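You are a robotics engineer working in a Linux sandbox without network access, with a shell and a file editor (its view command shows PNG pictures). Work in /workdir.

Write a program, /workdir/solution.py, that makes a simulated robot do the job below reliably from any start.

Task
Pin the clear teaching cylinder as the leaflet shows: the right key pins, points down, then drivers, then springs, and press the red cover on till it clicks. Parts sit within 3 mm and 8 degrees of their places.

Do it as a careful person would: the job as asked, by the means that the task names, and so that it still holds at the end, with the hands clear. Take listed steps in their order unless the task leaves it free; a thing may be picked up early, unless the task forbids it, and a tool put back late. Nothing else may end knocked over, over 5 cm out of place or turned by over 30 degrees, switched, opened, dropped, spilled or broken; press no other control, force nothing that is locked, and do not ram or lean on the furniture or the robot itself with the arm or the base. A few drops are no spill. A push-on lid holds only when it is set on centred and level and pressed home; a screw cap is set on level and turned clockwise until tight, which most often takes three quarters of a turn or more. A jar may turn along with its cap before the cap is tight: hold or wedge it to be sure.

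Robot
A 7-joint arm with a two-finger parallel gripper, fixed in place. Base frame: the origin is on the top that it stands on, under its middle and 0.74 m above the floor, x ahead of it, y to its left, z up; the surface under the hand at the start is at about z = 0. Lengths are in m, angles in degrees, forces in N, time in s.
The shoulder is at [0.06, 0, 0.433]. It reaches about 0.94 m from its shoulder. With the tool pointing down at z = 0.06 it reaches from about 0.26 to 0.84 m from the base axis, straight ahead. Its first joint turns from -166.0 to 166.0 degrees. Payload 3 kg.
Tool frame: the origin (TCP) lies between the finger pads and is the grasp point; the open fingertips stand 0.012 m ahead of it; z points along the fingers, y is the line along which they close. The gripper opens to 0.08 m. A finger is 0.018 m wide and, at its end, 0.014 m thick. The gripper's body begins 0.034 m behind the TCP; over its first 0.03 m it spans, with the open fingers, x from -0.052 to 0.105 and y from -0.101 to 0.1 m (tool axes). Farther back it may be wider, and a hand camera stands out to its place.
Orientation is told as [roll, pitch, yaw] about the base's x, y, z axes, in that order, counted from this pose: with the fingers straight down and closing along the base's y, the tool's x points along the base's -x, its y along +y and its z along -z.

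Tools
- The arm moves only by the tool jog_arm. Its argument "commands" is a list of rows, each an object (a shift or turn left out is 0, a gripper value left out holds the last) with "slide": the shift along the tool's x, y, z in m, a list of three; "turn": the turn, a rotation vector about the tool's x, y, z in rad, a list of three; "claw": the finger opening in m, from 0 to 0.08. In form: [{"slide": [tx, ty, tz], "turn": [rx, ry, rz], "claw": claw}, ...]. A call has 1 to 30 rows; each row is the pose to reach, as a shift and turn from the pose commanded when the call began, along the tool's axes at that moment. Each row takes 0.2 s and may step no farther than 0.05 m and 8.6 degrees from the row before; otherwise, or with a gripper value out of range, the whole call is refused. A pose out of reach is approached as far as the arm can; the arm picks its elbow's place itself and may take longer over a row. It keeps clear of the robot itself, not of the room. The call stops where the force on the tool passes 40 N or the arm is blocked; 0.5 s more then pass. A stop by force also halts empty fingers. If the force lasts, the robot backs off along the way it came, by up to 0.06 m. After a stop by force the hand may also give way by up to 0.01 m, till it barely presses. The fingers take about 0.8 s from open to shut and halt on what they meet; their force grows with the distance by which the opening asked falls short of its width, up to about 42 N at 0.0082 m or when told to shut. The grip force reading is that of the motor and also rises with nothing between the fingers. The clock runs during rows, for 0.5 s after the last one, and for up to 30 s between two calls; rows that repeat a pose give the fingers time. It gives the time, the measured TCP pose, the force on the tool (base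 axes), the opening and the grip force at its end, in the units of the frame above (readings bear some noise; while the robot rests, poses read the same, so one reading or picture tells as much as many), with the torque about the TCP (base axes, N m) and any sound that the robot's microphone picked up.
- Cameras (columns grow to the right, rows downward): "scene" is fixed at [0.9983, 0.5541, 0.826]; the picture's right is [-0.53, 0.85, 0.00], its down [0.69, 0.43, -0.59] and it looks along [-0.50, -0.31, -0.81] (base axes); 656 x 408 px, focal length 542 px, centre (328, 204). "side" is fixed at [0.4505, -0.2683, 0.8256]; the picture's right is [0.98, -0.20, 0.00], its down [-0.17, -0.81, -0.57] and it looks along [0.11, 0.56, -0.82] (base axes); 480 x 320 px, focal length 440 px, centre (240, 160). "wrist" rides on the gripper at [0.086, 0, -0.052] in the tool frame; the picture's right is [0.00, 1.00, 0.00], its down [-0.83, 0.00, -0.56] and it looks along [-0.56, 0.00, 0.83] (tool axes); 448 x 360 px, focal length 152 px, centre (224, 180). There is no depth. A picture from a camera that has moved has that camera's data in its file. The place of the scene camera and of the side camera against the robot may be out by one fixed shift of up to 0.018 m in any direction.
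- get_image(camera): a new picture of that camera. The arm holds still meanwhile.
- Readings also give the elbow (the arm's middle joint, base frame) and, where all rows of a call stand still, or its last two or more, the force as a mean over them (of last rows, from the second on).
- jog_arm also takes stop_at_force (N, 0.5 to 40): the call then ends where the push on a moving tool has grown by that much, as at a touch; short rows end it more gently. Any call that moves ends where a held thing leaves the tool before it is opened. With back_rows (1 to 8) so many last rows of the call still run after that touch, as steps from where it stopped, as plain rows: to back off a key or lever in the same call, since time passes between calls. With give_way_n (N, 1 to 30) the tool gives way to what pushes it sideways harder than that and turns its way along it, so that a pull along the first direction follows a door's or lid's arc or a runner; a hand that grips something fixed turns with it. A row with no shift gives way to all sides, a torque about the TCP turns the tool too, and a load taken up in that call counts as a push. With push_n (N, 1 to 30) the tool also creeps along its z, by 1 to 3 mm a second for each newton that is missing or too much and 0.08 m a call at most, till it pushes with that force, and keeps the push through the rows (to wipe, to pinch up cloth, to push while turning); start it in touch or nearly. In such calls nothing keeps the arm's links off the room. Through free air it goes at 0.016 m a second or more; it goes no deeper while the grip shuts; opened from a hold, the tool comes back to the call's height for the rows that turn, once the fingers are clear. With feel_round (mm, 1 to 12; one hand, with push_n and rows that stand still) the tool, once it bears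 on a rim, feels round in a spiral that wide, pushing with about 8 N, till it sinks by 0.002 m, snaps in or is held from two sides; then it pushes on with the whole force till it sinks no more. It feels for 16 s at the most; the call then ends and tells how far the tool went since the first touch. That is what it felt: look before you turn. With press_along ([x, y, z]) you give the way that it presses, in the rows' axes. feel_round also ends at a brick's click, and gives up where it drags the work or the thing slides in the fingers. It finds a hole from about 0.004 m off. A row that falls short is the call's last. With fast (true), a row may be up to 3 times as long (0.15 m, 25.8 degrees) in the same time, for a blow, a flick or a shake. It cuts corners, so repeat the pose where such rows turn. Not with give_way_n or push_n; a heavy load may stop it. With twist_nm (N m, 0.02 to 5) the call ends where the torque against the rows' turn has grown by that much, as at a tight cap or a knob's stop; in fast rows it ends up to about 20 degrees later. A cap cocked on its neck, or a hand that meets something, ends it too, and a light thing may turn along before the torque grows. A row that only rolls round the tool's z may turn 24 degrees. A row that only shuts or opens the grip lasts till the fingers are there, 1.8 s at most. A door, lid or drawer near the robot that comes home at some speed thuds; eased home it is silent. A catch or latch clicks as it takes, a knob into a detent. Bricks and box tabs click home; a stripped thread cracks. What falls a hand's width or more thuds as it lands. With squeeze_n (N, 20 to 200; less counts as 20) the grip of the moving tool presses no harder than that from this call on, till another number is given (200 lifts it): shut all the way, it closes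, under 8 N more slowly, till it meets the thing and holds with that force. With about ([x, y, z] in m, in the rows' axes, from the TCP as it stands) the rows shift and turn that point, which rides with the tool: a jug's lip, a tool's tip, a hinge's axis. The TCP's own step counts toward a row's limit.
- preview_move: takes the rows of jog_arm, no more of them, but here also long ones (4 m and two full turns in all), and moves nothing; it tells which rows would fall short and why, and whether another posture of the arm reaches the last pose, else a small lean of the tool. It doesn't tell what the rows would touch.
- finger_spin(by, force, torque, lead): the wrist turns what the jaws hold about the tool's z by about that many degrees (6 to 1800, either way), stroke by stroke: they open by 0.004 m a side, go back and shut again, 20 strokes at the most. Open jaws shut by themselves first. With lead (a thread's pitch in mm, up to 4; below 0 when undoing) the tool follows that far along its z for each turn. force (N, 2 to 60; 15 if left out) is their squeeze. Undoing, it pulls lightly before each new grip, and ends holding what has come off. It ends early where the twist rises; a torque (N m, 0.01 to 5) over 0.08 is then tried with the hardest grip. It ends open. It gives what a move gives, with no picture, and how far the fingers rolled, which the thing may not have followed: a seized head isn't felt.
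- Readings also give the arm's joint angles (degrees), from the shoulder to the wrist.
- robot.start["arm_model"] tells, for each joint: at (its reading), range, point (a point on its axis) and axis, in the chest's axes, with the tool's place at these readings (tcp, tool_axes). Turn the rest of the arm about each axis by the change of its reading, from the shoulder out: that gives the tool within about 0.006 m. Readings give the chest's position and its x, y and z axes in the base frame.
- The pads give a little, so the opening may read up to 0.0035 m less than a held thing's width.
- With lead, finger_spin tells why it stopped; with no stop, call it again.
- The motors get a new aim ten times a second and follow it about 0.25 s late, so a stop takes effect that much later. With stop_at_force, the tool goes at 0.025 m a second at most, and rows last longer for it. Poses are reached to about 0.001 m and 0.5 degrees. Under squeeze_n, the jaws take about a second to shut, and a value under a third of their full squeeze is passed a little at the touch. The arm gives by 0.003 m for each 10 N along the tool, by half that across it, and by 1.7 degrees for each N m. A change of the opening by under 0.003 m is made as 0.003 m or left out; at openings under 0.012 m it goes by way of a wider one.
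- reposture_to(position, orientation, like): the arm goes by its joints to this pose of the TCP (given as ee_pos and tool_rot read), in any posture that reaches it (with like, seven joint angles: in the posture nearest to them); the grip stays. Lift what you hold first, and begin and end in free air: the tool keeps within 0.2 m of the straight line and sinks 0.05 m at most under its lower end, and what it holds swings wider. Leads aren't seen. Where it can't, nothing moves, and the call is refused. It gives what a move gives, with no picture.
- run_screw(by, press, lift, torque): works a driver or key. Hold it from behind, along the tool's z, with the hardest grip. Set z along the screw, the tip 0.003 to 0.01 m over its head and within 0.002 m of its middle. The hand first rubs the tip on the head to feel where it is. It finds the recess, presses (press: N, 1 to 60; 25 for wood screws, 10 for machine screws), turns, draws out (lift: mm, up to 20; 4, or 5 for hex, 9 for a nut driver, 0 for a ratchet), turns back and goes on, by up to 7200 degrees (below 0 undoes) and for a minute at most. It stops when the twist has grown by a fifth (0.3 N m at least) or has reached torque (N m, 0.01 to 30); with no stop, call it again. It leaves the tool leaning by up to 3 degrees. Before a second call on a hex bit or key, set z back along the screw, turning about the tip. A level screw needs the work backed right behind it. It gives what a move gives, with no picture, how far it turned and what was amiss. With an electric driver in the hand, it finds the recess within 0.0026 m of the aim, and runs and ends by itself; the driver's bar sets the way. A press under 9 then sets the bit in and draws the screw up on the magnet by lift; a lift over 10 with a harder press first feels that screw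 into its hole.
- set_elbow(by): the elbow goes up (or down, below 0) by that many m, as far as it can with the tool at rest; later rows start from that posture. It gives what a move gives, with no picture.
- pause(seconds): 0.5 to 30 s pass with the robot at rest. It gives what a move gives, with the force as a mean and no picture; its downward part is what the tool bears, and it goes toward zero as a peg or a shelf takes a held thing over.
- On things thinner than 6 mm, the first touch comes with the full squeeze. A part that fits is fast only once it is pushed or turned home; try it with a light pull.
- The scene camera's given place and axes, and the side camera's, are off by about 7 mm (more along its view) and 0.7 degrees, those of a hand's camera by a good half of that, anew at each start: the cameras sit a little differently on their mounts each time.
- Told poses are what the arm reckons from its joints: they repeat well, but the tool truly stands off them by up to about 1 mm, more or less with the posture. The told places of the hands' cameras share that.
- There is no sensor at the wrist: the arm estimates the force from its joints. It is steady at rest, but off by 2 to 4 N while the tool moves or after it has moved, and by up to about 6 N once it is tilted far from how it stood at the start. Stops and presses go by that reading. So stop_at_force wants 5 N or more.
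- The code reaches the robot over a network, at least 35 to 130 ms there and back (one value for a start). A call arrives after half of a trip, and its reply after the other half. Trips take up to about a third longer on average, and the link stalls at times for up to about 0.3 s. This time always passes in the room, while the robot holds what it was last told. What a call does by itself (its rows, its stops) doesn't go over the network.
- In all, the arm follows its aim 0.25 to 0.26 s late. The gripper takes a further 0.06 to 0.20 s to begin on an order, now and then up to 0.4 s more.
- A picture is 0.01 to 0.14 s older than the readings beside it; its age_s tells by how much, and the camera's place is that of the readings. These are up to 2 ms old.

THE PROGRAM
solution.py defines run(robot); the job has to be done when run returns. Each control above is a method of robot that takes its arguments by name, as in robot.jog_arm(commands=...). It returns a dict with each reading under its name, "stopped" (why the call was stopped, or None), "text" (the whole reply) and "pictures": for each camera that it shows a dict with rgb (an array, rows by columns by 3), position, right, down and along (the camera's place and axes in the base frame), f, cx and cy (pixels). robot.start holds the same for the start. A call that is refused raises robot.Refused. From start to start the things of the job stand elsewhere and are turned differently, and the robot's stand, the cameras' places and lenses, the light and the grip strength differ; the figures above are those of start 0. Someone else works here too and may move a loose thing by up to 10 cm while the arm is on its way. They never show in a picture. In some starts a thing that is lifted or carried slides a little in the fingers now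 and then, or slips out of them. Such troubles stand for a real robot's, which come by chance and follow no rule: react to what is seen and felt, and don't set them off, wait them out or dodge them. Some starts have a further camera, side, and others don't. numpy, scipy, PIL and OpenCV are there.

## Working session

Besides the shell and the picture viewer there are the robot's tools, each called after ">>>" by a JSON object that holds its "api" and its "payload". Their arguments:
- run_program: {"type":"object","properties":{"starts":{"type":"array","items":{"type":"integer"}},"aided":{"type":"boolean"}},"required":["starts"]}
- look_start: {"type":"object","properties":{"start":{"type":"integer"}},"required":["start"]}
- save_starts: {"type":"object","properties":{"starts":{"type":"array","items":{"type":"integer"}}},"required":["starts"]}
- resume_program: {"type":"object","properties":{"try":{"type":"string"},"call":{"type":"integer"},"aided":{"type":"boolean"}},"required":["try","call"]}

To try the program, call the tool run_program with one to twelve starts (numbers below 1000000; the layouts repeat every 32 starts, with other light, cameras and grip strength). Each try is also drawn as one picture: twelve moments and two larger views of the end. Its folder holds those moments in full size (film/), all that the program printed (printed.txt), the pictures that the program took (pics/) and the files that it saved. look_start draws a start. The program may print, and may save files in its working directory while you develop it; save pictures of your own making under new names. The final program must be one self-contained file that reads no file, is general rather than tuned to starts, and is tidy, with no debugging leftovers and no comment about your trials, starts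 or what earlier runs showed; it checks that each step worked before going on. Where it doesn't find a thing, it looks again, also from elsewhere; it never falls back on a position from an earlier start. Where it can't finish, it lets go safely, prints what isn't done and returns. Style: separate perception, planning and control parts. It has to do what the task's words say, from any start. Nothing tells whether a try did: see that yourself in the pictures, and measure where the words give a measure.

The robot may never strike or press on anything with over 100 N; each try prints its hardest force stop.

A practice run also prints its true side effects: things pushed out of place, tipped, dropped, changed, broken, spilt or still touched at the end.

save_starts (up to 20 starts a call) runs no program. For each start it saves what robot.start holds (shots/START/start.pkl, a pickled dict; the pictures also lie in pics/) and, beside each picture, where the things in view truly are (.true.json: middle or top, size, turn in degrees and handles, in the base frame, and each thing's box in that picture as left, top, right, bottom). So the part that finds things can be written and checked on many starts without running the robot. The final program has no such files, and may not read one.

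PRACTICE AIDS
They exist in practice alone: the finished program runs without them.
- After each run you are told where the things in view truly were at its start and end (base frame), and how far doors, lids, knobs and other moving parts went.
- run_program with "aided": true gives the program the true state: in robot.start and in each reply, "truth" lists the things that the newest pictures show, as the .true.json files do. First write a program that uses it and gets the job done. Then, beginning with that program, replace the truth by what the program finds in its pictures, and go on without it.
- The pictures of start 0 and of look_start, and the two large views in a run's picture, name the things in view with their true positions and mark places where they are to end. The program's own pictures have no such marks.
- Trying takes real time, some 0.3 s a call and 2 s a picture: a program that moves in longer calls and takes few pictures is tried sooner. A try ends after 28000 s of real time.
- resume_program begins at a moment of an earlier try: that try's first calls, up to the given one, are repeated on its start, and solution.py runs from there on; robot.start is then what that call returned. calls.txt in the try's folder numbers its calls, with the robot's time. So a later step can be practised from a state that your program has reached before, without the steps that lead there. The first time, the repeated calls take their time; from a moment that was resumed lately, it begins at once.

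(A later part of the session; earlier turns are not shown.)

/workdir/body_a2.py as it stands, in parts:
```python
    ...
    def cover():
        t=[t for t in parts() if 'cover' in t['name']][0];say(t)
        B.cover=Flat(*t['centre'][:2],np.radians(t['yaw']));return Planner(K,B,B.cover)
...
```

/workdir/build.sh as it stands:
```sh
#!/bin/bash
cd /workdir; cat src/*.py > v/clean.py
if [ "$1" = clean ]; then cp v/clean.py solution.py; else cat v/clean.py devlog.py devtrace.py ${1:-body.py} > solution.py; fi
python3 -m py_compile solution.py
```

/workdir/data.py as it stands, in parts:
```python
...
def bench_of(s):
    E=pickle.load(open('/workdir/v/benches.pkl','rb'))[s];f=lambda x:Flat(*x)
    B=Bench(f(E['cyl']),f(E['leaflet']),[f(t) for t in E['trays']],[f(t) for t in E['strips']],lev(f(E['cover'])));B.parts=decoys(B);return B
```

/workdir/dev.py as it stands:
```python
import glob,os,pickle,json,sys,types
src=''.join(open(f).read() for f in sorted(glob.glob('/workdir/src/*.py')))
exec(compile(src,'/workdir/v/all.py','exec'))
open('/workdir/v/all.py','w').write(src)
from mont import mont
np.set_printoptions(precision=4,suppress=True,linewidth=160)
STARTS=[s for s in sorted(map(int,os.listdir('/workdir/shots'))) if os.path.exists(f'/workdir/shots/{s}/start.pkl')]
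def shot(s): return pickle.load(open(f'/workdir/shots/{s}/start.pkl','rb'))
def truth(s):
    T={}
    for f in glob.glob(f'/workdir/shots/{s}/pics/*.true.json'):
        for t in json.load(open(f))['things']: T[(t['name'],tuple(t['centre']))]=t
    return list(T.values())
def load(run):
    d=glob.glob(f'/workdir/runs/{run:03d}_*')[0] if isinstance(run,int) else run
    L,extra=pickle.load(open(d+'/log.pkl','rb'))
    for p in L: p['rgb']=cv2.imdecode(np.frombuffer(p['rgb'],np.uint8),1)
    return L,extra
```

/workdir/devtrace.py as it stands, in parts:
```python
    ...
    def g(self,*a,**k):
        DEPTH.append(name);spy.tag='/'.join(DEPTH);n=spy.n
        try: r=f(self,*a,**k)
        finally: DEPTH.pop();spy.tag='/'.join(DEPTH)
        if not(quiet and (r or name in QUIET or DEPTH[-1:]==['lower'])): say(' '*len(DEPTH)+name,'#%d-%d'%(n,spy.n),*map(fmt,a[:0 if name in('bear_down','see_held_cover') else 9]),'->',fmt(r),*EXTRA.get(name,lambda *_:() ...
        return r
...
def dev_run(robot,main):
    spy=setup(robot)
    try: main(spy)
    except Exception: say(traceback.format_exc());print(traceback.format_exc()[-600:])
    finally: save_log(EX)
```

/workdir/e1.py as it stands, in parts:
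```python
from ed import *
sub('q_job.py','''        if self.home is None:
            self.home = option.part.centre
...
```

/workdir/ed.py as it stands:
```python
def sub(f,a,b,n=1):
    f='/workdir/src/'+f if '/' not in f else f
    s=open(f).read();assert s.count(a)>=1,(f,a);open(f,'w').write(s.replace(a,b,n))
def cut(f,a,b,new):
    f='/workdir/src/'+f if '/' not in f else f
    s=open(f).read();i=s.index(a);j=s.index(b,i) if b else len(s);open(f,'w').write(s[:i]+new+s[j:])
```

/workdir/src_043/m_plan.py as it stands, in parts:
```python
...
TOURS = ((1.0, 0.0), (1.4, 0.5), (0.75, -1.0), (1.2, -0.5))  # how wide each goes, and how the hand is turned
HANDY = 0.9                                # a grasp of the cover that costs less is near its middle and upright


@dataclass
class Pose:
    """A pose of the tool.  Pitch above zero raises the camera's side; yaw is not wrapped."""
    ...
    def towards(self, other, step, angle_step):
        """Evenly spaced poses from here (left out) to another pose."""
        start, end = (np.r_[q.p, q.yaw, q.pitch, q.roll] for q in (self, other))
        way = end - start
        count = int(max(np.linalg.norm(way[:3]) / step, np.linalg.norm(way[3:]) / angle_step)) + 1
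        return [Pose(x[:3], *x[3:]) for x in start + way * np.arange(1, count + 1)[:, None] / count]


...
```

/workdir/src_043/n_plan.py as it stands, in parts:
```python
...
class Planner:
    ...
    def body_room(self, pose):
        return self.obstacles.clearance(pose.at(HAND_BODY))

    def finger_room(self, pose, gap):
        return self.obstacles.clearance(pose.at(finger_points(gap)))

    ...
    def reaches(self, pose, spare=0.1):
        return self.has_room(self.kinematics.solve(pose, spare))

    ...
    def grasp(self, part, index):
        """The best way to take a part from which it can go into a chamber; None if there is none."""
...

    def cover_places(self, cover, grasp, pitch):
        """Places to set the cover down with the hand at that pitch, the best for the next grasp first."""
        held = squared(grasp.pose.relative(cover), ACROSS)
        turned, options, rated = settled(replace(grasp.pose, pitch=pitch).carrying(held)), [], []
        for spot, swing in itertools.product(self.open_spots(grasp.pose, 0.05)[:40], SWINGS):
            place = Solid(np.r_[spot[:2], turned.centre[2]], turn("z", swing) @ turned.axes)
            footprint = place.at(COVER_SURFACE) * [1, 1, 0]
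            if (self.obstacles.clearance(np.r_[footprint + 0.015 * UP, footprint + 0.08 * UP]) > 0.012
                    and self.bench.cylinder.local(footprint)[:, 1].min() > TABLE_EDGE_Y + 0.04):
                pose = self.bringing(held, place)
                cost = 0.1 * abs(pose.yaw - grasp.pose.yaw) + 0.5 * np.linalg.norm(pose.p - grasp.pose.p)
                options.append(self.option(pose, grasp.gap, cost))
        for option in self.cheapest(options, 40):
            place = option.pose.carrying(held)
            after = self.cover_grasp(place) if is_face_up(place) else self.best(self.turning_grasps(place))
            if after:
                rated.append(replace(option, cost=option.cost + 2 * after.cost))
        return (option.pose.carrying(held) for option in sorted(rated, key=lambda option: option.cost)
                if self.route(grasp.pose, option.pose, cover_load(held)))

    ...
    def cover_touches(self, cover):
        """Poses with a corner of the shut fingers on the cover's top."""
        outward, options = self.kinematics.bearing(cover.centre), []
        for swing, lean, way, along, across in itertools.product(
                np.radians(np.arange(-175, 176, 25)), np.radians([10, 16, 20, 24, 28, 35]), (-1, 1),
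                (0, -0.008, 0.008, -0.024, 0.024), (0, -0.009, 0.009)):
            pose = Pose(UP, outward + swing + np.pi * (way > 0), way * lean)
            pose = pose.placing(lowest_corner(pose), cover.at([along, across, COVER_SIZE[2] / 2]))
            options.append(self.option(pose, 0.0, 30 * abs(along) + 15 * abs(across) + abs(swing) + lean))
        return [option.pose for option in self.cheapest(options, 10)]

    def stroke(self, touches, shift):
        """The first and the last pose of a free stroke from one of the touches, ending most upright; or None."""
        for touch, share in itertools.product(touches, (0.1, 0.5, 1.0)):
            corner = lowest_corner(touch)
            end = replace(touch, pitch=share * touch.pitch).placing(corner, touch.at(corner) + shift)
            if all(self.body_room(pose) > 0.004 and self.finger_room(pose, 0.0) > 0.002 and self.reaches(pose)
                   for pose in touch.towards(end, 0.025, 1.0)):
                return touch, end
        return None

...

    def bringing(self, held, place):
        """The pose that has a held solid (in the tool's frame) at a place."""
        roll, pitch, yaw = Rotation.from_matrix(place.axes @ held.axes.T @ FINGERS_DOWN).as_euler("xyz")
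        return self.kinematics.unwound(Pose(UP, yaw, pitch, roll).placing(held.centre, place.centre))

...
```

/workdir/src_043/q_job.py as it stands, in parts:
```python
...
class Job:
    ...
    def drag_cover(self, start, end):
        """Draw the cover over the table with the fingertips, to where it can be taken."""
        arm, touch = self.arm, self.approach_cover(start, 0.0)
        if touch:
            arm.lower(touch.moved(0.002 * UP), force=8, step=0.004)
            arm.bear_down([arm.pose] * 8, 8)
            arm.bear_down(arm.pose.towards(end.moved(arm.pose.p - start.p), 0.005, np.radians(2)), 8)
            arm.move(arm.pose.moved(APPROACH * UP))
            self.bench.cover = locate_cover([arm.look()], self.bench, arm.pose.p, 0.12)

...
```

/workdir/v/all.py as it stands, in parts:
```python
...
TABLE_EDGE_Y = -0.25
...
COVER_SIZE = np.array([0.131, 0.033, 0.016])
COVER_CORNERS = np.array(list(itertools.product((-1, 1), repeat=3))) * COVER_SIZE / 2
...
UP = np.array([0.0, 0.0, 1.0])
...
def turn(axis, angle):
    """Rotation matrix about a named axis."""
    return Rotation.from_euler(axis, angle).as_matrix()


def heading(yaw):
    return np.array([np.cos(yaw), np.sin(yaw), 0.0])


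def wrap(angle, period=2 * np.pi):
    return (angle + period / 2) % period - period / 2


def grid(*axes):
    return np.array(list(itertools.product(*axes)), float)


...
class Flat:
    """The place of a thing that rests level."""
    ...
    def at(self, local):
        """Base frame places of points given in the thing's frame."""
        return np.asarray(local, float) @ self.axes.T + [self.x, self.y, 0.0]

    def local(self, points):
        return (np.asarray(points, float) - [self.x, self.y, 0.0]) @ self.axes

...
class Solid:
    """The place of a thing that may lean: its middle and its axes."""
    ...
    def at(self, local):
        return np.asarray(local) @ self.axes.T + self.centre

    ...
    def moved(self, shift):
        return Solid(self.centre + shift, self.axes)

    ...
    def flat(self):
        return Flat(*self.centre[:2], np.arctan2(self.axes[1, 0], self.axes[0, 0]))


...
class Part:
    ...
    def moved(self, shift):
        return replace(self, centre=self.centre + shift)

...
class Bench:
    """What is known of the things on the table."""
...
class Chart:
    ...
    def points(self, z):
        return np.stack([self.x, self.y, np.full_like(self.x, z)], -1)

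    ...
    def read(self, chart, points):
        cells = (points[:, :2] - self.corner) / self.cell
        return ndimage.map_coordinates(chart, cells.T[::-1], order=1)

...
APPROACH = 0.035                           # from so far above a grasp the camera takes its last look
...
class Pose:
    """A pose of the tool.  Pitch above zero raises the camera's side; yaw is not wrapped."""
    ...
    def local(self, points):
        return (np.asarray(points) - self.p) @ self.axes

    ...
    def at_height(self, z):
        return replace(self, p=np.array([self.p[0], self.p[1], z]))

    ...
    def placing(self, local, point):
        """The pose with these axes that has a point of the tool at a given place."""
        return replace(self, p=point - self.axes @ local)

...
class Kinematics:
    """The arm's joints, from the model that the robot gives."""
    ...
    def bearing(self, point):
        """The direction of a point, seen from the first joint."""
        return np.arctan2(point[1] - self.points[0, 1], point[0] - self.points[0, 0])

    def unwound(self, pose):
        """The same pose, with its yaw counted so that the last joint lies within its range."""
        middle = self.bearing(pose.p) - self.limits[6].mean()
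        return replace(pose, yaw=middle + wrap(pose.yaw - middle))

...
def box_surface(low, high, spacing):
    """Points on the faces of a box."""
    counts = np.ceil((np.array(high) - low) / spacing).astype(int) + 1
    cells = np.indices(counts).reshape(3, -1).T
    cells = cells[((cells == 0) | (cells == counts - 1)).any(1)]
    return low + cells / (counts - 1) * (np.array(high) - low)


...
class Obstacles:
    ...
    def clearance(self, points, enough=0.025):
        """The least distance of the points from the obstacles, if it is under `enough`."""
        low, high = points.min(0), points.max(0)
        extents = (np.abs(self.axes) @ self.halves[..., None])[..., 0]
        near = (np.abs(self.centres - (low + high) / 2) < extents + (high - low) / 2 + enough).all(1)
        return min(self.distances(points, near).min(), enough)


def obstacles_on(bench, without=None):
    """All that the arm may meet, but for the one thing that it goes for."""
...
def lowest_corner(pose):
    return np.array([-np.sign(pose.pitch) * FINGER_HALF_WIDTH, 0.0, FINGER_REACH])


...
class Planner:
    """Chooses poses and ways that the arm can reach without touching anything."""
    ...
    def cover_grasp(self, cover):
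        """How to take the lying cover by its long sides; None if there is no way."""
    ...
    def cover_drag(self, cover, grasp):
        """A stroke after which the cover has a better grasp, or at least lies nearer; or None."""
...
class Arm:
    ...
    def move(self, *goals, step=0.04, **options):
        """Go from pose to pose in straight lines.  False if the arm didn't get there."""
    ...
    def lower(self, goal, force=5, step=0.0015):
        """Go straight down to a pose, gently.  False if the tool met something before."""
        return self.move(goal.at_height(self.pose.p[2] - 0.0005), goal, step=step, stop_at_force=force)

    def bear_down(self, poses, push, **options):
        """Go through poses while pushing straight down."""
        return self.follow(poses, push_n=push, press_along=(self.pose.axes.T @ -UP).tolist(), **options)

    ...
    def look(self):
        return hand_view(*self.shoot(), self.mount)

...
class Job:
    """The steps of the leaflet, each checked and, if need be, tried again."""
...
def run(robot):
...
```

```bash
cd /workdir && cat > t105.py <<'E'
from data import *
import time
S=box_surface(-COVER_SIZE/2,COVER_SIZE/2,.004)
def cases(n,seed=0,rmax=.84):
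    rng=np.random.default_rng(seed);out=[];keys=[k for k in sorted(pickle.load(open('v/benches.pkl','rb'))) if k not in(17,20)]
    BK={s:(bench_of(s),Kinematics(shot(s if s!=6 else 38))) for s in keys}
    tot=0
    while len(out)<n:
        s=rng.choice(keys);B,K=BK[s];B.cover=None
        c=Solid(B.cylinder.at([rng.uniform(.225,.32),rng.uniform(-.155,.07),.008]),turn('z',rng.uniform(0,np.pi)))
        if rmax>.85: c=c.moved(rng.uniform(.03,.1)*heading(rng.uniform(0,7)))
        if np.hypot(*(c.centre-K.points[0])[:2])>rmax or obstacles_on(B).clearance(c.at(S[S[:,2]>0])*[1,1,0]+.009*UP)<.006 or B.cylinder.local(c.at(S))[:,1].min()<-.24: continue
        tot+=1;B.cover=c;g=Planner(K,B,c).cover_grasp(c)
        if g is None or g.cost>2: out.append((s,c.centre,c.axes))
    print('hard share',n/tot);return out
def f(B,K,c):
    l=B.cylinder.local(c.centre);return '(%.3f %.3f r%.3f k%.0f)'%(l[0],l[1],np.hypot(*(c.centre-K.points[0])[:2]),np.degrees(wrap(c.flat.yaw-K.bearing(c.centre),np.pi)))
def play(s,c,rng):
    B,K=bench_of(s),Kinematics(shot(s if s!=6 else 38));B.cover=c;o=[f(B,K,c)];t=time.time()
    for i in range(8):
        P=Planner(K,B,B.cover);g=P.cover_grasp(B.cover)
        d=(not g or i<5) and P.cover_drag(B.cover,g)
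        if not d: o.append('cost %.2f'%g.cost if g else 'STUCK');break
        a,b=d[:2];sw=b.yaw-a.yaw;pa,pb=a.at(lowest_corner(a)),b.at(lowest_corner(b))
        sw*=rng.uniform(.7,1)
        B.cover=Solid(pb*[1,1,0]+turn('z',sw)@(B.cover.centre-pa*[1,1,0])+np.r_[rng.normal(0,.002,2),0],turn('z',sw+rng.normal(0,.02))@B.cover.axes);o.append(f(B,K,B.cover))
    else: o.append('LOOP')
    return o,time.time()-t
if __name__=='__main__':
    if sys.argv[1]=='make':
        pickle.dump(cases(40),open('v/far1.pkl','wb'));pickle.dump(cases(30,1,.92),open('v/far2.pkl','wb'))
    else:
        rng=np.random.default_rng(0);k=int(sys.argv[2])
        for i,(s,p,a) in list(enumerate(pickle.load(open(f'v/far{sys.argv[1]}.pkl','rb'))))[k::2]:
            o,t=play(s,Solid(p,a),rng);print(i,s,*o,'%.0fs'%t,flush=True)
E
time python3 t105.py make; (timeout 550 python3 t105.py 1 0 > v/o0.txt & timeout 550 python3 t105.py 1 1 > v/o1.txt; wait); cat v/o0.txt v/o1.txt | sort -n
```

```text
hard share 0.19704433497536947
hard share 0.46875
0 0 (0.289 -0.009 r0.812 k68) (0.244 -0.007 r0.768 k68) cost 0.01 1s
1 2 (0.261 0.069 r0.777 k89) (0.218 0.072 r0.733 k89) (0.222 0.116 r0.737 k87) cost 0.02 2s
2 14 (0.313 -0.140 r0.815 k-58) (0.272 -0.127 r0.772 k-58) cost 0.05 1s
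3 16 (0.260 -0.137 r0.824 k-89) (0.231 -0.009 r0.765 k82) cost 0.02 36s
4 8 (0.271 0.065 r0.796 k-81) (0.224 0.069 r0.748 k-81) cost 0.03 2s
5 8 (0.298 0.065 r0.823 k65) (0.236 0.029 r0.764 k67) cost 0.01 12s
6 0 (0.255 -0.113 r0.790 k86) (0.219 -0.085 r0.749 k84) cost 0.02 2s
7 18 (0.289 -0.083 r0.789 k-82) (0.246 -0.071 r0.744 k-81) cost 0.03 2s
8 8 (0.297 0.051 r0.822 k46) (0.252 0.056 r0.777 k47) cost 0.44 1s
9 8 (0.290 0.030 r0.818 k-57) (0.246 0.033 r0.774 k-57) cost 0.49 1s
10 15 (0.294 -0.092 r0.809 k57) (0.255 -0.076 r0.767 k57) cost 0.00 1s
11 3 (0.278 -0.105 r0.811 k64) (0.252 -0.041 r0.778 k59) cost 0.45 6s
12 8 (0.257 -0.101 r0.812 k-61) (0.225 -0.070 r0.772 k-64) cost 0.05 1s
13 10 (0.315 -0.118 r0.810 k-58) (0.270 -0.110 r0.764 k-58) cost 0.05 1s
14 16 (0.290 0.033 r0.817 k-82) (0.219 0.039 r0.746 k-82) cost 0.03 19s
15 10 (0.318 0.033 r0.792 k-82) (0.275 0.035 r0.748 k-82) cost 0.03 2s
16 3 (0.305 -0.046 r0.831 k45) (0.261 -0.042 r0.787 k46) cost 0.44 1s
17 16 (0.243 -0.140 r0.809 k-67) (0.202 -0.124 r0.765 k-65) (0.220 -0.082 r0.770 k-68) cost 0.04 2s
18 0 (0.310 0.061 r0.834 k61) (0.249 0.095 r0.775 k60) cost 0.45 10s
19 10 (0.314 -0.056 r0.797 k-76) (0.271 -0.046 r0.753 k-74) cost 0.04 2s
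20 4 (0.283 -0.082 r0.831 k-82) (0.220 -0.065 r0.765 k-81) cost 0.03 13s
21 2 (0.294 -0.027 r0.820 k81) (0.241 0.015 r0.761 k77) cost 0.01 16s
22 15 (0.310 -0.117 r0.834 k50) (0.268 -0.058 r0.772 k50) cost 0.00 5s
23 4 (0.262 -0.017 r0.796 k85) (0.226 0.009 r0.757 k84) cost 0.02 2s
24 13 (0.301 -0.023 r0.819 k-61) (0.256 -0.021 r0.775 k-62) cost 0.49 2s
25 5 (0.248 0.010 r0.820 k51) (0.184 0.121 r0.763 k42) (0.228 0.113 r0.806 k42) (0.186 0.111 r0.763 k43) (0.222 0.091 r0.797 k46) (0.178 0.091 r0.754 k44) cost 0.29 14s
26 11 (0.303 -0.116 r0.799 k79) (0.257 -0.105 r0.752 k80) cost 0.02 2s
27 9 (0.261 -0.100 r0.796 k69) (0.198 -0.213 r0.776 k80) cost 0.46 20s
28 1 (0.307 0.045 r0.829 k-76) (0.240 0.057 r0.761 k-77) cost 0.03 13s
29 16 (0.272 -0.110 r0.828 k-41) (0.228 -0.097 r0.782 k-43) cost 0.47 1s
30 18 (0.320 0.038 r0.796 k73) (0.276 0.047 r0.752 k72) cost 0.01 2s
31 21 (0.264 0.041 r0.833 k33) (0.242 0.079 r0.813 k31) (0.246 0.051 r0.816 k35) cost 1.10 18s
32 0 (0.279 -0.112 r0.813 k-77) (0.236 -0.102 r0.769 k-76) cost 0.03 1s
33 12 (0.309 -0.031 r0.783 k86) (0.263 -0.027 r0.737 k87) cost 0.02 2s
34 0 (0.310 0.038 r0.833 k50) (0.247 0.005 r0.770 k53) cost 0.00 7s
35 8 (0.261 0.005 r0.792 k-89) (0.214 0.011 r0.745 k90) cost 0.34 2s
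36 3 (0.314 -0.031 r0.839 k-55) (0.246 -0.023 r0.771 k-57) cost 0.05 9s
37 8 (0.298 0.017 r0.827 k62) (0.243 0.058 r0.769 k58) cost 0.01 10s
38 21 (0.266 -0.027 r0.837 k22) (0.255 -0.050 r0.828 k26) cost 1.58 20s
39 16 (0.292 -0.002 r0.824 k-78) (0.220 0.010 r0.751 k-77) cost 0.03 16s
real	1m10.801s
user	1m8.736s
sys	0m0.122s
```

```bash
cd /workdir && cat > t106.py <<'E'
from data import *
import cProfile,pstats
B=bench_of(21);K=Kinematics(shot(21))
c=Solid(np.r_[.6689,.4924,.008],turn('z',np.radians(126.6)));B.cover=c;P=Planner(K,B,c)
cProfile.run('for i in range(5): P.cover_grasp(c)','v/prof');pstats.Stats('v/prof').sort_stats('cumtime').print_stats(18)
# reach map
for k in (90,75,60,45,30,0):
    o=[]
    B2=Bench(B.cylinder);
    for r in np.arange(.76,.90,.01):
        c=Solid(K.points[0]*[1,1,0]+r*heading(0.2)+.008*UP,turn('z',.2+np.radians(k)));B2.cover=c
        g=Planner(K,B2,c).cover_grasp(c);o.append('%.1f'%g.cost if g else ' - ')
    print(k,*o)
E
python3 t106.py 2>&1 | cut -c1-150 | tail -34
```

```text
Tue Dec 29 03:47:17 2026    v/prof

         1939093 function calls in 2.518 seconds

   Ordered by: cumulative time
   List reduced from 139 to 18 due to restriction <18>

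   ncalls  tottime  percall  cumtime  percall filename:lineno(function)
        1    0.000    0.000    2.521    2.521 {built-in method builtins.exec}
        1    0.000    0.000    2.521    2.521 <string>:1(<module>)
        5    0.004    0.001    2.520    0.504 /workdir/v/all.py:1561(cover_grasp)
        5    0.000    0.000    2.469    0.494 /workdir/v/all.py:1480(best)
        5    0.005    0.001    2.469    0.494 /workdir/v/all.py:1460(cheapest)
     3200    0.006    0.000    2.464    0.001 /workdir/v/all.py:1443(drawbacks)
      125    0.003    0.000    1.768    0.014 /workdir/v/all.py:1407(twist)
      830    0.263    0.000    1.658    0.002 /workdir/v/all.py:1203(solve)
     2525    0.034    0.000    0.517    0.000 /workdir/v/all.py:1321(clearance)
     6255    0.425    0.000    0.477    0.000 /workdir/v/all.py:1187(forward)
     3230    0.148    0.000    0.399    0.000 /workdir/v/all.py:1313(distances)
    48440    0.371    0.000    0.371    0.000 {method 'reduce' of 'numpy.ufunc' objects}
     1650    0.002    0.000    0.347    0.000 /workdir/v/all.py:1394(finger_room)
      875    0.001    0.000    0.276    0.000 /workdir/v/all.py:1391(body_room)
    10600    0.006    0.000    0.220    0.000 {method 'max' of 'numpy.ndarray' objects}


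90 0.0 0.0  -   -   -   -   -   -   -   -   -   -   -   -   - 
75 0.0 0.0 0.5 2.5  -   -   -   -   -   -   -   -   -   -   - 
60 0.0 0.0 0.4 0.9 1.1 2.5 3.4  -   -   -   -   -   -   -   - 
45 0.0 0.0 0.4 0.4 0.9 1.1 1.5 2.5 3.4  -   -   -   -   -   - 
30 0.0 0.0 0.4 0.4 0.4 0.9 1.1 1.5 2.5 2.5  -   -   -   -   - 
0 0.0 0.0 0.4 0.4 0.4 0.9 1.1 1.5 1.5 2.5 2.5 3.4 4.5  -   - 
```

```bash
cd /workdir && cat body_u.py; sed -n 380,390p runs/043_start117/calls.txt | cut -c1-150; cat devlog.py | head -50
```

```text
def main(robot):
    robot.start['pictures']['scene']=robot.get_image(camera='scene')['pictures']['scene']
    job=Job(robot);job.steps=[]
    job.prepare()
    if DROP:
        for i in range(4):
            c=job.bench.cover;P=job.planner(c);g=P.cover_grasp(c);d=P.cover_drag(c,g)
            if d and i<2: job.drag_cover(*d);job.let_go();continue
            h=job.take_cover(g)
            if h: break
            job.let_go()
        seat=job.planner().over_top(h,job.arm.pose)
        p=seat.moved(job.bench.cylinder.axes@DROP[:3]).at_height(TRAVEL_Z);p.yaw+=np.radians(DROP[3]);p=p.at_height(.075) if LOW else p
        job.travel(p);job.arm.grip(.045);job.rise();job.taken_from=None;job.load=SMALL_LOAD;job.bench.cover=None;say('NOW')
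    job.put_cover_on();job.stand_clear();print('done')
def run(robot): dev_run(robot,main)
DROP=None
LOW=False
380 716.0 s jog_arm
381 717.5 s jog_arm
382 718.4 s jog_arm
383 718.5 s get_image
384 720.8 s jog_arm
385 743.0 s jog_arm
386 745.0 s jog_arm
387 745.1 s get_image
388 749.0 s jog_arm
389 749.0 s get_image
390 750.5 s jog_arm


# ---- dev only ----
import pickle,re
LOG=[]
class Spy:
    def __init__(s,r):
        s._r=r; s.start=r.start; s.Refused=r.Refused; s.last=r.start; s.truth=r.start.get('truth'); s.tag=''; s.n=0
        s.f=open('spy.txt','w'); s.hard=''
    def __getattr__(s,n):
        f=getattr(s._r,n)
        def call(**kw):
            s.n+=1
            r=f(**kw)
            if r.get('truth') is not None: s.truth=r['truth']
            if n=='get_image':
                p=dict(r['pictures'][kw['camera']]); p.update(cam=kw['camera'],truth=r.get('truth'),tag=s.tag,call=s.n,**{k:s.last.get(k) for k in('ee_pos','tool_rot','finger_gap','time','joint angles')})
                LOG.append(p); print(s.n,'img',len(LOG)-1,s.tag,file=s.f,flush=True)
            elif 'ee_pos' in r:
                s.last=r
                x=[l for l in r['text'].split('\n') if not re.match('time|ee_pos|tool_rot|force|ft_t|finger_gap|gripper_f|joint|elbow|chest|mean f|hardest|stops so',l)]
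                h=' '.join(l for l in r['text'].split('\n') if re.match('hardest|stops so',l))
                if h!=s.hard: x.append('HARD '+h); s.hard=h
                print(s.n,n[:3],s.tag,r['time'],r['ee_pos'],r['tool_rot'],r['force'],r['finger_gap'],r['joint angles'],{k:v for k,v in kw.items() if k not in('commands','press_along')} or '',*[l[:90] for l in x],file=s.f,flush=True)
            return r
        return call
def save_log(extra=None):
    for p in LOG:
        if not isinstance(p['rgb'],bytes): p['rgb']=cv2.imencode('.png',p['rgb'])[1].tobytes()
    pickle.dump((LOG,extra),open('log.pkl','wb'))
```

```bash
cd /workdir && python3 - <<'E'
from data import *
L,E=load('runs/043_start117')
f=lambda t:'Flat(%.4f,%.4f,%.4f)'%tuple(t)
open('bench117.py','w').write('MOUNT=np.array(%s)\nBENCH=Bench(%s,%s,[%s],[%s])\n'%(list(map(float,E['mount'])),f(E['cyl']),f(E['leaflet']),','.join(map(f,E['trays'])),','.join(map(f,E['strips']))))
E
cat bench117.py > body_v.py; cat >> body_v.py <<'E'
def tc(robot,job):
    job.arm.look();t=[t for t in robot.truth if 'cover' in t['name']][0]
    return Solid(np.array(t['centre']),turn('z',np.radians(t['yaw'])))
def main(robot):
    job=Job(robot);job.steps=[];arm=job.arm;arm.mount=MOUNT;job.bench=BENCH
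    c=Solid(np.r_[.6689,.4924,.008],turn('z',np.radians(126.6)))
    for push,gap,sw,piv in ((8,.06,-35,-.065),(8,.06,35,-.065),(12,.04,-35,-.065),(12,.04,35,-.065),(15,.07,-35,-.065),(8,.02,35,-.065),(8,.0,-35,-.065)):
        job.bench.cover=c
        # pivot at the end toward +y of the cylinder when swinging one way
        pose=Pose(UP,c.flat.yaw-np.pi/2+np.radians(-sw/3),np.radians(-20));pose=pose.placing(lowest_corner(pose),c.at([0,0,.008]))
        pose=arm.kinematics.unwound(pose)
        arm.move(arm.pose.at_height(.08));arm.move(pose.moved(.035*UP),claw=gap)
        arm.lower(pose.moved(.002*UP),force=8,step=.004)
        arm.bear_down([arm.pose]*8,push)
        s=np.radians(sw);pv=c.at([-piv,0,0])*[1,1,0];p0=arm.pose;n=16
        poses=[replace(p0,p=pv+turn('z',s*k/n)@(p0.p-pv),yaw=p0.yaw+s*k/n) for k in range(1,n+1)]
        arm.bear_down(poses if sw>0 else poses,push)
        arm.move(arm.pose.moved(APPROACH*UP))
        n=tc(robot,job);want=pv+turn('z',s)@(c.centre-pv)
        print(push,gap,sw,'turned',np.degrees(wrap(n.flat.yaw-c.flat.yaw,np.pi)).round(1),'miss',((n.centre-want)*1e3).round(1),arm.pose.yaw*57.3)
        c=Solid(n.centre,turn('z',c.flat.yaw+wrap(n.flat.yaw-c.flat.yaw,np.pi)))
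def run(robot): dev_run(robot,main)
E
python3 - <<'E'
import numpy as np
# which way moves the free end outward when pivoting on the +x end?
y=np.radians(126.6);ax=np.array([np.cos(y),np.sin(y)]);c=np.array([.6689,.4924]);pv=c+.065*ax
for s in(-35,35):
    a=np.radians(s);R=np.array([[np.cos(a),-np.sin(a)],[np.sin(a),np.cos(a)]]);print(s,np.linalg.norm(pv+R@(c-pv)-[.06,0]))
E
```

```text
-35 0.7464334300475274
35 0.8208803611493724
```

```bash
cd /workdir && python3 - <<'E'
from ed import *
sub('body_v.py','((8,.06,-35,-.065),(8,.06,35,-.065),(12,.04,-35,-.065),(12,.04,35,-.065),(15,.07,-35,-.065),(8,.02,35,-.065),(8,.0,-35,-.065))','((8,.06,35,-.065),(8,.06,-35,-.065),(12,.04,35,-.065),(12,.04,-35,-.065),(8,.04,35,-.065),(8,.02,-35,-.065),(8,.0,30,-.065))')
sub('body_v.py','np.radians(-20));pose','np.radians(-28));pose')
sub('body_v.py','''        pose=Pose(UP,c.flat''','''        if sw<0: sw=-np.degrees(c.flat.yaw)+126.6-.01
        pose=Pose(UP,c.flat''')
sub('body_v.py','np.radians(-sw/3)','np.radians(-8)')
E
./build.sh body_v.py
```

```text
Traceback (most recent call last):
  File "<stdin>", line 2, in <module>
  File "/workdir/ed.py", line 3, in sub
    s=open(f).read();assert s.count(a)>=1,(f,a);open(f,'w').write(s.replace(a,b,n))
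      ~~~~^^^
FileNotFoundError: [Errno 2] No such file or directory: '/workdir/src/body_v.py'
```

>>> {"api": "resume_program", "payload": {"try": "043_start117", "call": 384, "aided": true}}

```text
start 117: the program ran to its end; ended at 806 s after 49 calls; force stops 0; side effects: none; picture: runs/044_start117/film.png
truly, at the start (base frame, m): green key pin middle [0.605, 0.399, 0.014], turned 7.0 degrees; brass driver pin middle [0.459, 0.132, 0.015], turned 39.0 degrees; pin spring middle [0.692, 0.39, 0.016], turned 45.0 degrees; red key pin middle [0.534, 0.248, 0.015], turned 45.0 degrees; brass driver pin middle [0.432, 0.164, 0.015], turned 39.0 degrees; pin spring middle [0.663, 0.419, 0.016], turned 45.0 degrees; purple key pin middle [0.585, 0.228, 0.021], turned 45.0 degrees; brass driver pin middle [0.405, 0.196, 0.015], turned 39.0 degrees; pin spring middle [0.657, 0.466, 0.012], turned -29.0 degrees; yellow key pin middle [0.565, 0.279, 0.017], turned 45.0 degrees; brass driver pin middle [0.329, 0.382, 0.011], turned 125.0 degrees; pin spring middle [0.603, 0.479, 0.016], turned 45.0 degrees; blue key pin middle [0.554, 0.197, 0.02], turned 45.0 degrees; brass driver pin middle [0.292, 0.364, 0.011], turned -29.0 degrees; pin spring middle [0.466, 0.534, 0.012], turned -39.0 degrees; red spring cover middle [0.628, 0.605, 0.008], turned 126.0 degrees
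truly, at the end (base frame, m): green key pin middle [0.448, 0.356, 0.067], turned 113.0 degrees; brass driver pin middle [0.492, 0.401, 0.092], turned 111.0 degrees; pin spring middle [0.477, 0.385, 0.115], turned 121.0 degrees; red key pin middle [0.462, 0.37, 0.07], turned 108.0 degrees; brass driver pin middle [0.476, 0.385, 0.092], turned 124.0 degrees; pin spring middle [0.462, 0.37, 0.115], turned 121.0 degrees; purple key pin middle [0.477, 0.385, 0.064], turned 117.0 degrees; brass driver pin middle [0.462, 0.37, 0.092], turned 122.0 degrees; pin spring middle [0.506, 0.415, 0.115], turned 33.0 degrees; yellow key pin middle [0.492, 0.4, 0.069], turned 80.0 degrees; brass driver pin middle [0.506, 0.415, 0.092], turned 135.0 degrees; pin spring middle [0.448, 0.356, 0.115], turned 106.0 degrees; blue key pin middle [0.507, 0.415, 0.066], turned 124.0 degrees; brass driver pin middle [0.448, 0.356, 0.092], turned -11.0 degrees; pin spring middle [0.492, 0.4, 0.115], turned -47.0 degrees; red spring cover middle [0.63, 0.484, 0.008], turned 96.0 degrees
8 0.06 -35 turned -30.6 miss [-1.  -0.6  0. ] 13.200972330384303
8 0.06 35 turned 32.0 miss [-0.8 -0.6  0. ] 29.102143546529057
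12 0.04 -35 turned -33.0 miss [ 1.6 -0.3  0. ] 14.801090188612706
12 0.04 35 turned 33.0 miss [0.9 1.  0. ] 28.202077251275572
15 0.07 -35 turned -34.0 miss [ 0.6 -0.3  0. ] 14.701082822473438
8 0.02 35 turned 29.0 miss [-1.4 -0.3  0. ] 27.40201832216137
8 0.0 -35 turned -27.0 miss [ 0.7 -1.6  0. ] 9.600707149370407
```

```bash
cd /workdir && python3 - <<'E'
from ed import *
import inspect,ed
print(inspect.getsource(ed))
s=open('src/n_plan.py').read()
a=s.index('    def stroke(self');b=s.index('    def bringing(self')
s=s[:a]+'''    def stroke(self, touches, cover, shift, swing):
        """The first and the last pose of a free stroke that shifts and turns the cover; or None."""
        for touch, share in itertools.product(touches, (0.1, 0.5, 1.0, 2.0)):  # the hand ends as upright as it can
            corner = lowest_corner(touch)
            point = cover.centre + shift + turn("z", swing) @ (touch.at(corner) - cover.centre)
            end = Pose(UP, touch.yaw + swing, share * touch.pitch).placing(corner, point)
            if all(self.body_room(pose) > 0.004 and self.finger_room(pose, 0.0) > 0.002 and self.reaches(pose)
                   for pose in touch.towards(end, 0.025, np.radians(15))[::-1]):
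                return touch, end
        return None

    def cover_drag(self, cover, grasp):
        """A stroke after which the cover has a better grasp, or at least lies nearer; or None."""
        if grasp and grasp.cost < HANDY:
            return None
        to_beat, cover = grasp.cost - 0.3 if grasp else 20.0, Solid(cover.centre, cover.flat.axes)
        outward, touches = heading(self.kinematics.bearing(cover.centre)), self.cover_touches(cover)
        top, best = box_surface([-1, -1, 0.4] * COVER_SIZE / 2, COVER_SIZE / 2, 0.006), None
        for length, swing, way in sorted(DRAGS, key=lambda drag: 3 * drag[0] + 0.3 * abs(drag[1])):
            shift, effort = length * heading(self.bench.cylinder.yaw + way), 3 * length + 0.3 * abs(swing)
            if effort > to_beat or (best and to_beat < HANDY):
                break
            places = [Solid(cover.centre + share * shift, turn("z", share * swing) @ cover.axes)
                      for share in (0.25, 0.5, 0.75, 1.0)]
            if (all(self.obstacles.clearance(place.at(top)) > 0.004 for place in places)
                    and self.is_off_edge(places[-1])):
                stroke = self.stroke(touches, cover, shift, swing / TWIST_SHARE)
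                after = stroke and self.cover_grasp(places[-1])
                cost = after.cost + effort if after else 20 + shift @ outward + 0.1 * effort
                if stroke and cost < to_beat:
                    to_beat, best = cost, stroke
        return best

'''+s[b:]
s=s.replace('''                    and self.bench.cylinder.local(footprint)[:, 1].min() > TABLE_EDGE_Y + 0.04):''','''                    and self.is_off_edge(place)):''')
s=s.replace('''    def cover_places(self, cover, grasp, pitch):''','''    def is_off_edge(self, cover):
        return self.bench.cylinder.local(cover.at(COVER_CORNERS))[:, 1].min() > TABLE_EDGE_Y + 0.04

    def cover_places(self, cover, grasp, pitch):''')
open('src/n_plan.py','w').write(s)
sub('m_plan.py','''is near its middle and upright
''','''is near its middle and upright
DRAGS = grid((0.025, 0.045, 0.07, 0.10, 0.13), np.radians([0, -22, 22, -45, 45]),  # length, turn, direction
             np.radians(np.arange(0, 360, 30)))
TWIST_SHARE = 0.85                         # so much of the fingertips' turn does the dragged cover follow
''')
sub('q_job.py','0.005, np.radians(2)), 8)','0.006, np.radians(3)), 8)')
E
grep -n "TABLE_EDGE_Y" src/*.py
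python3 - <<'E'
s=open('/workdir/t105.py').read()
s=s.replace("sw*=rng.uniform(.7,1)","sw*=rng.uniform(.7,1)").replace("def cases(n,seed=0,rmax=.84):","def cases(n,seed=0,rmax=.84,only=None):").replace("s=rng.choice(keys);","s=rng.choice(only or keys);")
s=s.replace("pickle.dump(cases(40),open('v/far1.pkl','wb'));pickle.dump(cases(30,1,.92),open('v/far2.pkl','wb'))","R=lambda x,y,a:(21,np.r_[x,y,.008],turn('z',np.radians(a)));pickle.dump([R(.6283,.6059,125.8),R(.6689,.4924,126.6),R(.6911,.4826,126.7),R(.5982,.5737,126.3)]+[(s,bench_of(s).cover.centre,bench_of(s).cover.axes) for s in(1,3,4,5,9,11,13,16)]+cases(28,2,.84,[5,21,4,8,1]),open('v/far3.pkl','wb'))")
open('/workdir/t105.py','w').write(s)
E
python3 t105.py make;(timeout 500 python3 t105.py 3 0 > v/o0.txt & timeout 500 python3 t105.py 3 1 > v/o1.txt; wait); cat v/o0.txt v/o1.txt | sort -n
```

```text
def sub(f,a,b,n=1):
    f='/workdir/src/'+f if '/' not in f else f
    s=open(f).read();assert s.count(a)>=1,(f,a);open(f,'w').write(s.replace(a,b,n))
def cut(f,a,b,new):
    f='/workdir/src/'+f if '/' not in f else f
    s=open(f).read();i=s.index(a);j=s.index(b,i) if b else len(s);open(f,'w').write(s[:i]+new+s[j:])

src/a_head.py:32:TABLE_EDGE_Y = -0.25
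src/n_plan.py:261:        return self.bench.cylinder.local(cover.at(COVER_CORNERS))[:, 1].min() > TABLE_EDGE_Y + 0.04
hard share 0.4444444444444444
0 21 (0.261 0.048 r0.831 k79) (0.217 0.049 r0.786 k-54) cost 0.48 56s
1 21 (0.209 -0.061 r0.783 k88) (0.210 0.070 r0.780 k78) cost 0.94 91s
2 21 (0.218 -0.084 r0.794 k89) (0.220 0.048 r0.790 k-49) cost 0.48 56s
3 21 (0.217 0.047 r0.787 k79) (0.207 0.070 r0.777 k-77) cost 0.47 30s
4 1 (0.282 -0.056 r0.833 k-3) (0.257 -0.019 r0.797 k-5) cost 0.45 3s
5 3 (0.248 -0.124 r0.785 k-70) (0.245 -0.098 r0.778 k-72) cost 0.48 5s
6 4 (0.283 0.043 r0.809 k-13) (0.259 0.030 r0.787 k-12) cost 0.59 4s
7 5 (0.241 -0.024 r0.815 k-87) (0.189 0.062 r0.762 k86) cost 0.02 52s
8 9 (0.286 -0.122 r0.826 k47) (0.225 -0.156 r0.779 k52) cost 0.76 22s
9 11 (0.318 -0.025 r0.794 k88) (0.297 -0.012 r0.771 k88) cost 0.02 9s
10 13 (0.297 -0.037 r0.817 k22) (0.283 -0.018 r0.801 k21) cost 0.44 2s
11 16 (0.253 -0.036 r0.791 k-62) (0.254 -0.014 r0.788 k-64) (0.253 0.010 r0.784 k-66) cost 0.48 7s
12 5 (0.239 -0.058 r0.815 k81) (0.216 -0.020 r0.789 k-56) cost 0.48 58s
13 1 (0.285 0.063 r0.805 k-46) (0.264 0.073 r0.782 k-47) cost 0.52 7s
14 4 (0.310 0.020 r0.838 k19) (0.264 0.018 r0.793 k20) cost 0.44 5s
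15 4 (0.274 -0.021 r0.809 k-60) (0.253 -0.009 r0.787 k-60) cost 0.49 6s
16 4 (0.292 -0.052 r0.833 k-51) (0.254 -0.030 r0.791 k-52) cost 0.48 9s
17 4 (0.241 -0.114 r0.799 k81) (0.221 -0.100 r0.776 k-76) cost 0.48 31s
18 21 (0.253 0.054 r0.823 k-86) (0.215 0.077 r0.786 k-64) cost 0.49 46s
19 1 (0.245 -0.056 r0.798 k74) (0.248 -0.028 r0.791 k51) cost 0.44 13s
20 8 (0.262 -0.055 r0.804 k-67) (0.244 -0.042 r0.784 k-67) cost 0.48 6s
21 1 (0.277 0.023 r0.805 k87) (0.254 0.065 r0.774 k86) cost 0.02 19s
22 5 (0.244 -0.097 r0.825 k47) (0.247 -0.069 r0.824 k26) (0.249 -0.046 r0.824 k23) (0.248 -0.023 r0.822 k22) cost 1.10 143s
23 1 (0.248 -0.011 r0.787 k81) (0.238 0.012 r0.771 k79) cost 0.02 7s
25 8 (0.285 0.001 r0.816 k-56) (0.261 0.037 r0.788 k-58) cost 0.49 13s
27 8 (0.248 -0.138 r0.813 k-72) (0.224 -0.102 r0.780 k-75) cost 0.48 12s
29 1 (0.248 -0.020 r0.789 k-84) (0.233 0.005 r0.768 k-86) cost 0.03 8s
31 8 (0.268 -0.093 r0.820 k46) (0.248 -0.051 r0.790 k45) cost 0.44 10s
33 4 (0.254 -0.053 r0.796 k-82) (0.230 -0.037 r0.769 k-82) cost 0.03 10s
35 5 (0.248 -0.142 r0.837 k51) (0.250 -0.038 r0.825 k21) cost 1.10 59s
37 4 (0.269 -0.085 r0.818 k-53) (0.248 -0.047 r0.789 k-53) cost 0.48 12s
39 8 (0.295 -0.016 r0.829 k89) (0.233 0.020 r0.763 k85) cost 0.02 44s
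```

```bash
cd /workdir && sed -i 's/\[k::2\]:/[k::2][int((sys.argv+[0])[3]):]:/' t105.py && (python3 t105.py 3 0 12 > v/o0.txt; python3 t105.py 2 0 >> v/o0.txt) & cd /workdir; timeout 570 python3 t105.py 2 1 > v/o1.txt; cat v/o0.txt v/o1.txt
```

```text
24 21 (0.233 -0.049 r0.806 k66) (0.247 -0.026 r0.818 k41) (0.249 0.020 r0.819 k39) cost 1.58 142s
26 21 (0.250 -0.097 r0.829 k39) (0.248 -0.070 r0.823 k15) cost 1.10 47s
28 21 (0.258 -0.004 r0.828 k89) (0.206 0.081 r0.777 k-73) cost 0.48 55s
30 1 (0.240 -0.115 r0.815 k79) (0.239 -0.014 r0.779 k73) cost 0.45 20s
32 4 (0.302 -0.001 r0.834 k32) (0.264 0.019 r0.793 k31) cost 0.44 4s
34 1 (0.312 0.029 r0.838 k75) (0.252 0.062 r0.772 k72) cost 0.01 18s
1 9 (0.294 0.125 r0.799 k-50) (0.255 0.104 r0.760 k-49) cost 0.52 16s
3 9 (0.285 0.098 r0.790 k-21) (0.264 0.088 r0.769 k-19) cost 0.01 5s
5 9 (0.333 0.007 r0.844 k-54) (0.270 0.041 r0.778 k-56) cost 0.48 19s
7 2 (0.294 -0.146 r0.847 k65) (0.231 -0.111 r0.776 k63) cost 0.45 15s
9 2 (0.309 -0.048 r0.838 k57) (0.249 -0.012 r0.773 k57) cost 0.00 16s
11 16 (0.312 -0.155 r0.880 k44) STUCK 7s
13 5 (0.251 -0.118 r0.835 k45) (0.253 -0.020 r0.826 k20) (0.240 -0.042 r0.814 k-2) cost 0.93 71s
15 13 (0.272 -0.102 r0.803 k81) (0.248 -0.064 r0.772 k78) cost 0.01 14s
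17 21 (0.272 -0.008 r0.843 k58) (0.211 0.102 r0.784 k70) (0.190 0.116 r0.765 k70) cost 0.54 67s
19 9 (0.323 0.002 r0.836 k56) (0.266 0.039 r0.774 k55) cost 0.44 14s
21 16 (0.280 -0.025 r0.816 k87) (0.243 -0.000 r0.775 k88) (0.245 0.023 r0.774 k85) cost 0.02 21s
23 1 (0.356 -0.052 r0.902 k69) STUCK 4s
25 2 (0.307 0.034 r0.825 k69) (0.265 0.055 r0.782 k68) cost 0.45 11s
27 16 (0.307 0.016 r0.836 k38) (0.267 0.036 r0.795 k36) cost 0.44 6s
29 4 (0.371 -0.070 r0.913 k76) STUCK 7s
```

```bash
cd /workdir && sleep 200; cat v/o0.txt | tail -n +7; pkill -f t105.py; python3 - <<'E'
from ed import *
sub('n_plan.py','np.radians([10, 16, 20, 24, 28, 35]), (-1, 1),','np.radians([10, 16, 20, 24, 28, 35, 43, 52]), (-1, 1),')
sub('n_plan.py','(0, -0.008, 0.008, -0.024, 0.024), (0, -0.009, 0.009)):','(0, -0.008, 0.008, -0.024, 0.024, -0.05, 0.05), (0, -0.009, 0.009)):')
E
cat > t107.py <<'E'
from t105 import *
rng=np.random.default_rng(0);A=pickle.load(open('v/far2.pkl','rb'))
for i in map(int,sys.argv[1:]):
    s,p,a=A[i];o,t=play(s,Solid(p,a),rng);print(i,s,*o,'%.0fs'%t,flush=True)
E
timeout 300 python3 t107.py 11 & timeout 300 python3 t107.py 23 29; wait
```

```text
36 5 (0.264 0.021 r0.836 k-35) (0.224 0.041 r0.796 k-37) cost 0.47 7s
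38 21 (0.247 -0.117 r0.829 k69) (0.249 -0.046 r0.822 k46) (0.250 -0.020 r0.821 k24) cost 1.10 101s
0 16 (0.317 0.032 r0.845 k16) (0.273 0.033 r0.801 k16) cost 0.44 5s
2 16 (0.363 0.067 r0.887 k-7) STUCK 7s
4 4 (0.288 -0.082 r0.835 k75) (0.229 -0.046 r0.770 k75) cost 0.01 24s
6 0 (0.300 -0.131 r0.837 k-58) (0.237 -0.095 r0.769 k-60) cost 0.05 13s
8 9 (0.334 -0.034 r0.852 k-89) (0.247 0.013 r0.759 k88) cost 0.02 31s
10 21 (0.340 -0.001 r0.909 k-30) STUCK 7s
12 0 (0.216 0.124 r0.746 k-1) (0.204 0.104 r0.731 k1) cost 0.87 2s
23 1 (0.356 -0.052 r0.902 k69) STUCK 8s
29 4 (0.371 -0.070 r0.913 k76) STUCK 11s
11 16 (0.312 -0.155 r0.880 k44) (0.248 -0.042 r0.788 k38) cost 0.44 32s
```

```bash
cd /workdir && ./build.sh body_u.py && grep -E "^fill" runs/043_start101/out.txt | tail -1; awk 'length>120{print FILENAME": "FNR": "length}' src/*.py
```

```text
fill #310-331 spring 4 -> None
```

>>> {"api": "resume_program", "payload": {"try": "043_start117", "call": 384, "aided": true}}

```text
start 117: the program ran to its end; ended at 936 s after 90 calls; force stops 0; side effects: none; picture: runs/045_start117/film.png
truly, at the start (base frame, m): green key pin middle [0.605, 0.399, 0.014], turned 7.0 degrees; brass driver pin middle [0.459, 0.132, 0.015], turned 39.0 degrees; pin spring middle [0.692, 0.39, 0.016], turned 45.0 degrees; red key pin middle [0.534, 0.248, 0.015], turned 45.0 degrees; brass driver pin middle [0.432, 0.164, 0.015], turned 39.0 degrees; pin spring middle [0.663, 0.419, 0.016], turned 45.0 degrees; purple key pin middle [0.585, 0.228, 0.021], turned 45.0 degrees; brass driver pin middle [0.405, 0.196, 0.015], turned 39.0 degrees; pin spring middle [0.657, 0.466, 0.012], turned -29.0 degrees; yellow key pin middle [0.565, 0.279, 0.017],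 turned 45.0 degrees; brass driver pin middle [0.329, 0.382, 0.011], turned 125.0 degrees; pin spring middle [0.603, 0.479, 0.016], turned 45.0 degrees; blue key pin middle [0.554, 0.197, 0.02], turned 45.0 degrees; brass driver pin middle [0.292, 0.364, 0.011], turned -29.0 degrees; pin spring middle [0.466, 0.534, 0.012], turned -39.0 degrees; red spring cover middle [0.628, 0.605, 0.008], turned 126.0 degrees
truly, at the end (base frame, m): green key pin middle [0.447, 0.355, 0.067], turned 113.0 degrees; brass driver pin middle [0.492, 0.4, 0.092], turned 111.0 degrees; pin spring middle [0.477, 0.384, 0.115], turned 121.0 degrees; red key pin middle [0.462, 0.369, 0.07], turned 108.0 degrees; brass driver pin middle [0.476, 0.384, 0.092], turned 124.0 degrees; pin spring middle [0.462, 0.369, 0.115], turned 120.0 degrees; purple key pin middle [0.476, 0.384, 0.064], turned 117.0 degrees; brass driver pin middle [0.462, 0.369, 0.092], turned 121.0 degrees; pin spring middle [0.507, 0.414, 0.115], turned 33.0 degrees; yellow key pin middle [0.492, 0.399, 0.069], turned 79.0 degrees; brass driver pin middle [0.507, 0.414, 0.092], turned 134.0 degrees; pin spring middle [0.447, 0.355, 0.115], turned 105.0 degrees; blue key pin middle [0.507, 0.414, 0.066], turned 124.0 degrees; brass driver pin middle [0.447, 0.355, 0.092], turned -11.0 degrees; pin spring middle [0.492, 0.399, 0.115], turned -48.0 degrees; red spring cover middle [0.477, 0.384, 0.128], turned 45.0 degrees
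done
```

>>> {"api": "resume_program", "payload": {"try": "043_start117", "call": 355, "aided": true}}

```text
start 117: the program ran to its end; ended at 761 s after 92 calls; force stops 0; side effects: none; picture: runs/046_start117/film.png
truly, at the start (base frame, m): green key pin middle [0.605, 0.399, 0.014], turned 7.0 degrees; brass driver pin middle [0.459, 0.132, 0.015], turned 39.0 degrees; pin spring middle [0.692, 0.39, 0.016], turned 45.0 degrees; red key pin middle [0.534, 0.248, 0.015], turned 45.0 degrees; brass driver pin middle [0.432, 0.164, 0.015], turned 39.0 degrees; pin spring middle [0.663, 0.419, 0.016], turned 45.0 degrees; purple key pin middle [0.585, 0.228, 0.021], turned 45.0 degrees; brass driver pin middle [0.405, 0.196, 0.015], turned 39.0 degrees; pin spring middle [0.657, 0.466, 0.012], turned -29.0 degrees; yellow key pin middle [0.565, 0.279, 0.017], turned 45.0 degrees; brass driver pin middle [0.329, 0.382, 0.011], turned 125.0 degrees; pin spring middle [0.603, 0.479, 0.016], turned 45.0 degrees; blue key pin middle [0.554, 0.197, 0.02], turned 45.0 degrees; brass driver pin middle [0.292, 0.364, 0.011], turned -29.0 degrees; pin spring middle [0.466, 0.534, 0.012], turned -39.0 degrees; red spring cover middle [0.628, 0.605, 0.008], turned 126.0 degrees
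truly, at the end (base frame, m): green key pin middle [0.449, 0.357, 0.067], turned 113.0 degrees; brass driver pin middle [0.493, 0.402, 0.092], turned 111.0 degrees; pin spring middle [0.478, 0.386, 0.115], turned 121.0 degrees; red key pin middle [0.464, 0.371, 0.07], turned 108.0 degrees; brass driver pin middle [0.478, 0.387, 0.092], turned 124.0 degrees; pin spring middle [0.464, 0.372, 0.115], turned 120.0 degrees; purple key pin middle [0.478, 0.387, 0.064], turned 117.0 degrees; brass driver pin middle [0.464, 0.371, 0.092], turned 122.0 degrees; pin spring middle [0.509, 0.416, 0.115], turned 33.0 degrees; yellow key pin middle [0.494, 0.401, 0.069], turned 80.0 degrees; brass driver pin middle [0.508, 0.416, 0.092], turned 134.0 degrees; pin spring middle [0.449, 0.357, 0.115], turned 106.0 degrees; blue key pin middle [0.509, 0.416, 0.066], turned 124.0 degrees; brass driver pin middle [0.449, 0.357, 0.092], turned -11.0 degrees; pin spring middle [0.494, 0.401, 0.115], turned -47.0 degrees; red spring cover middle [0.479, 0.387, 0.128], turned -134.0 degrees
done
```

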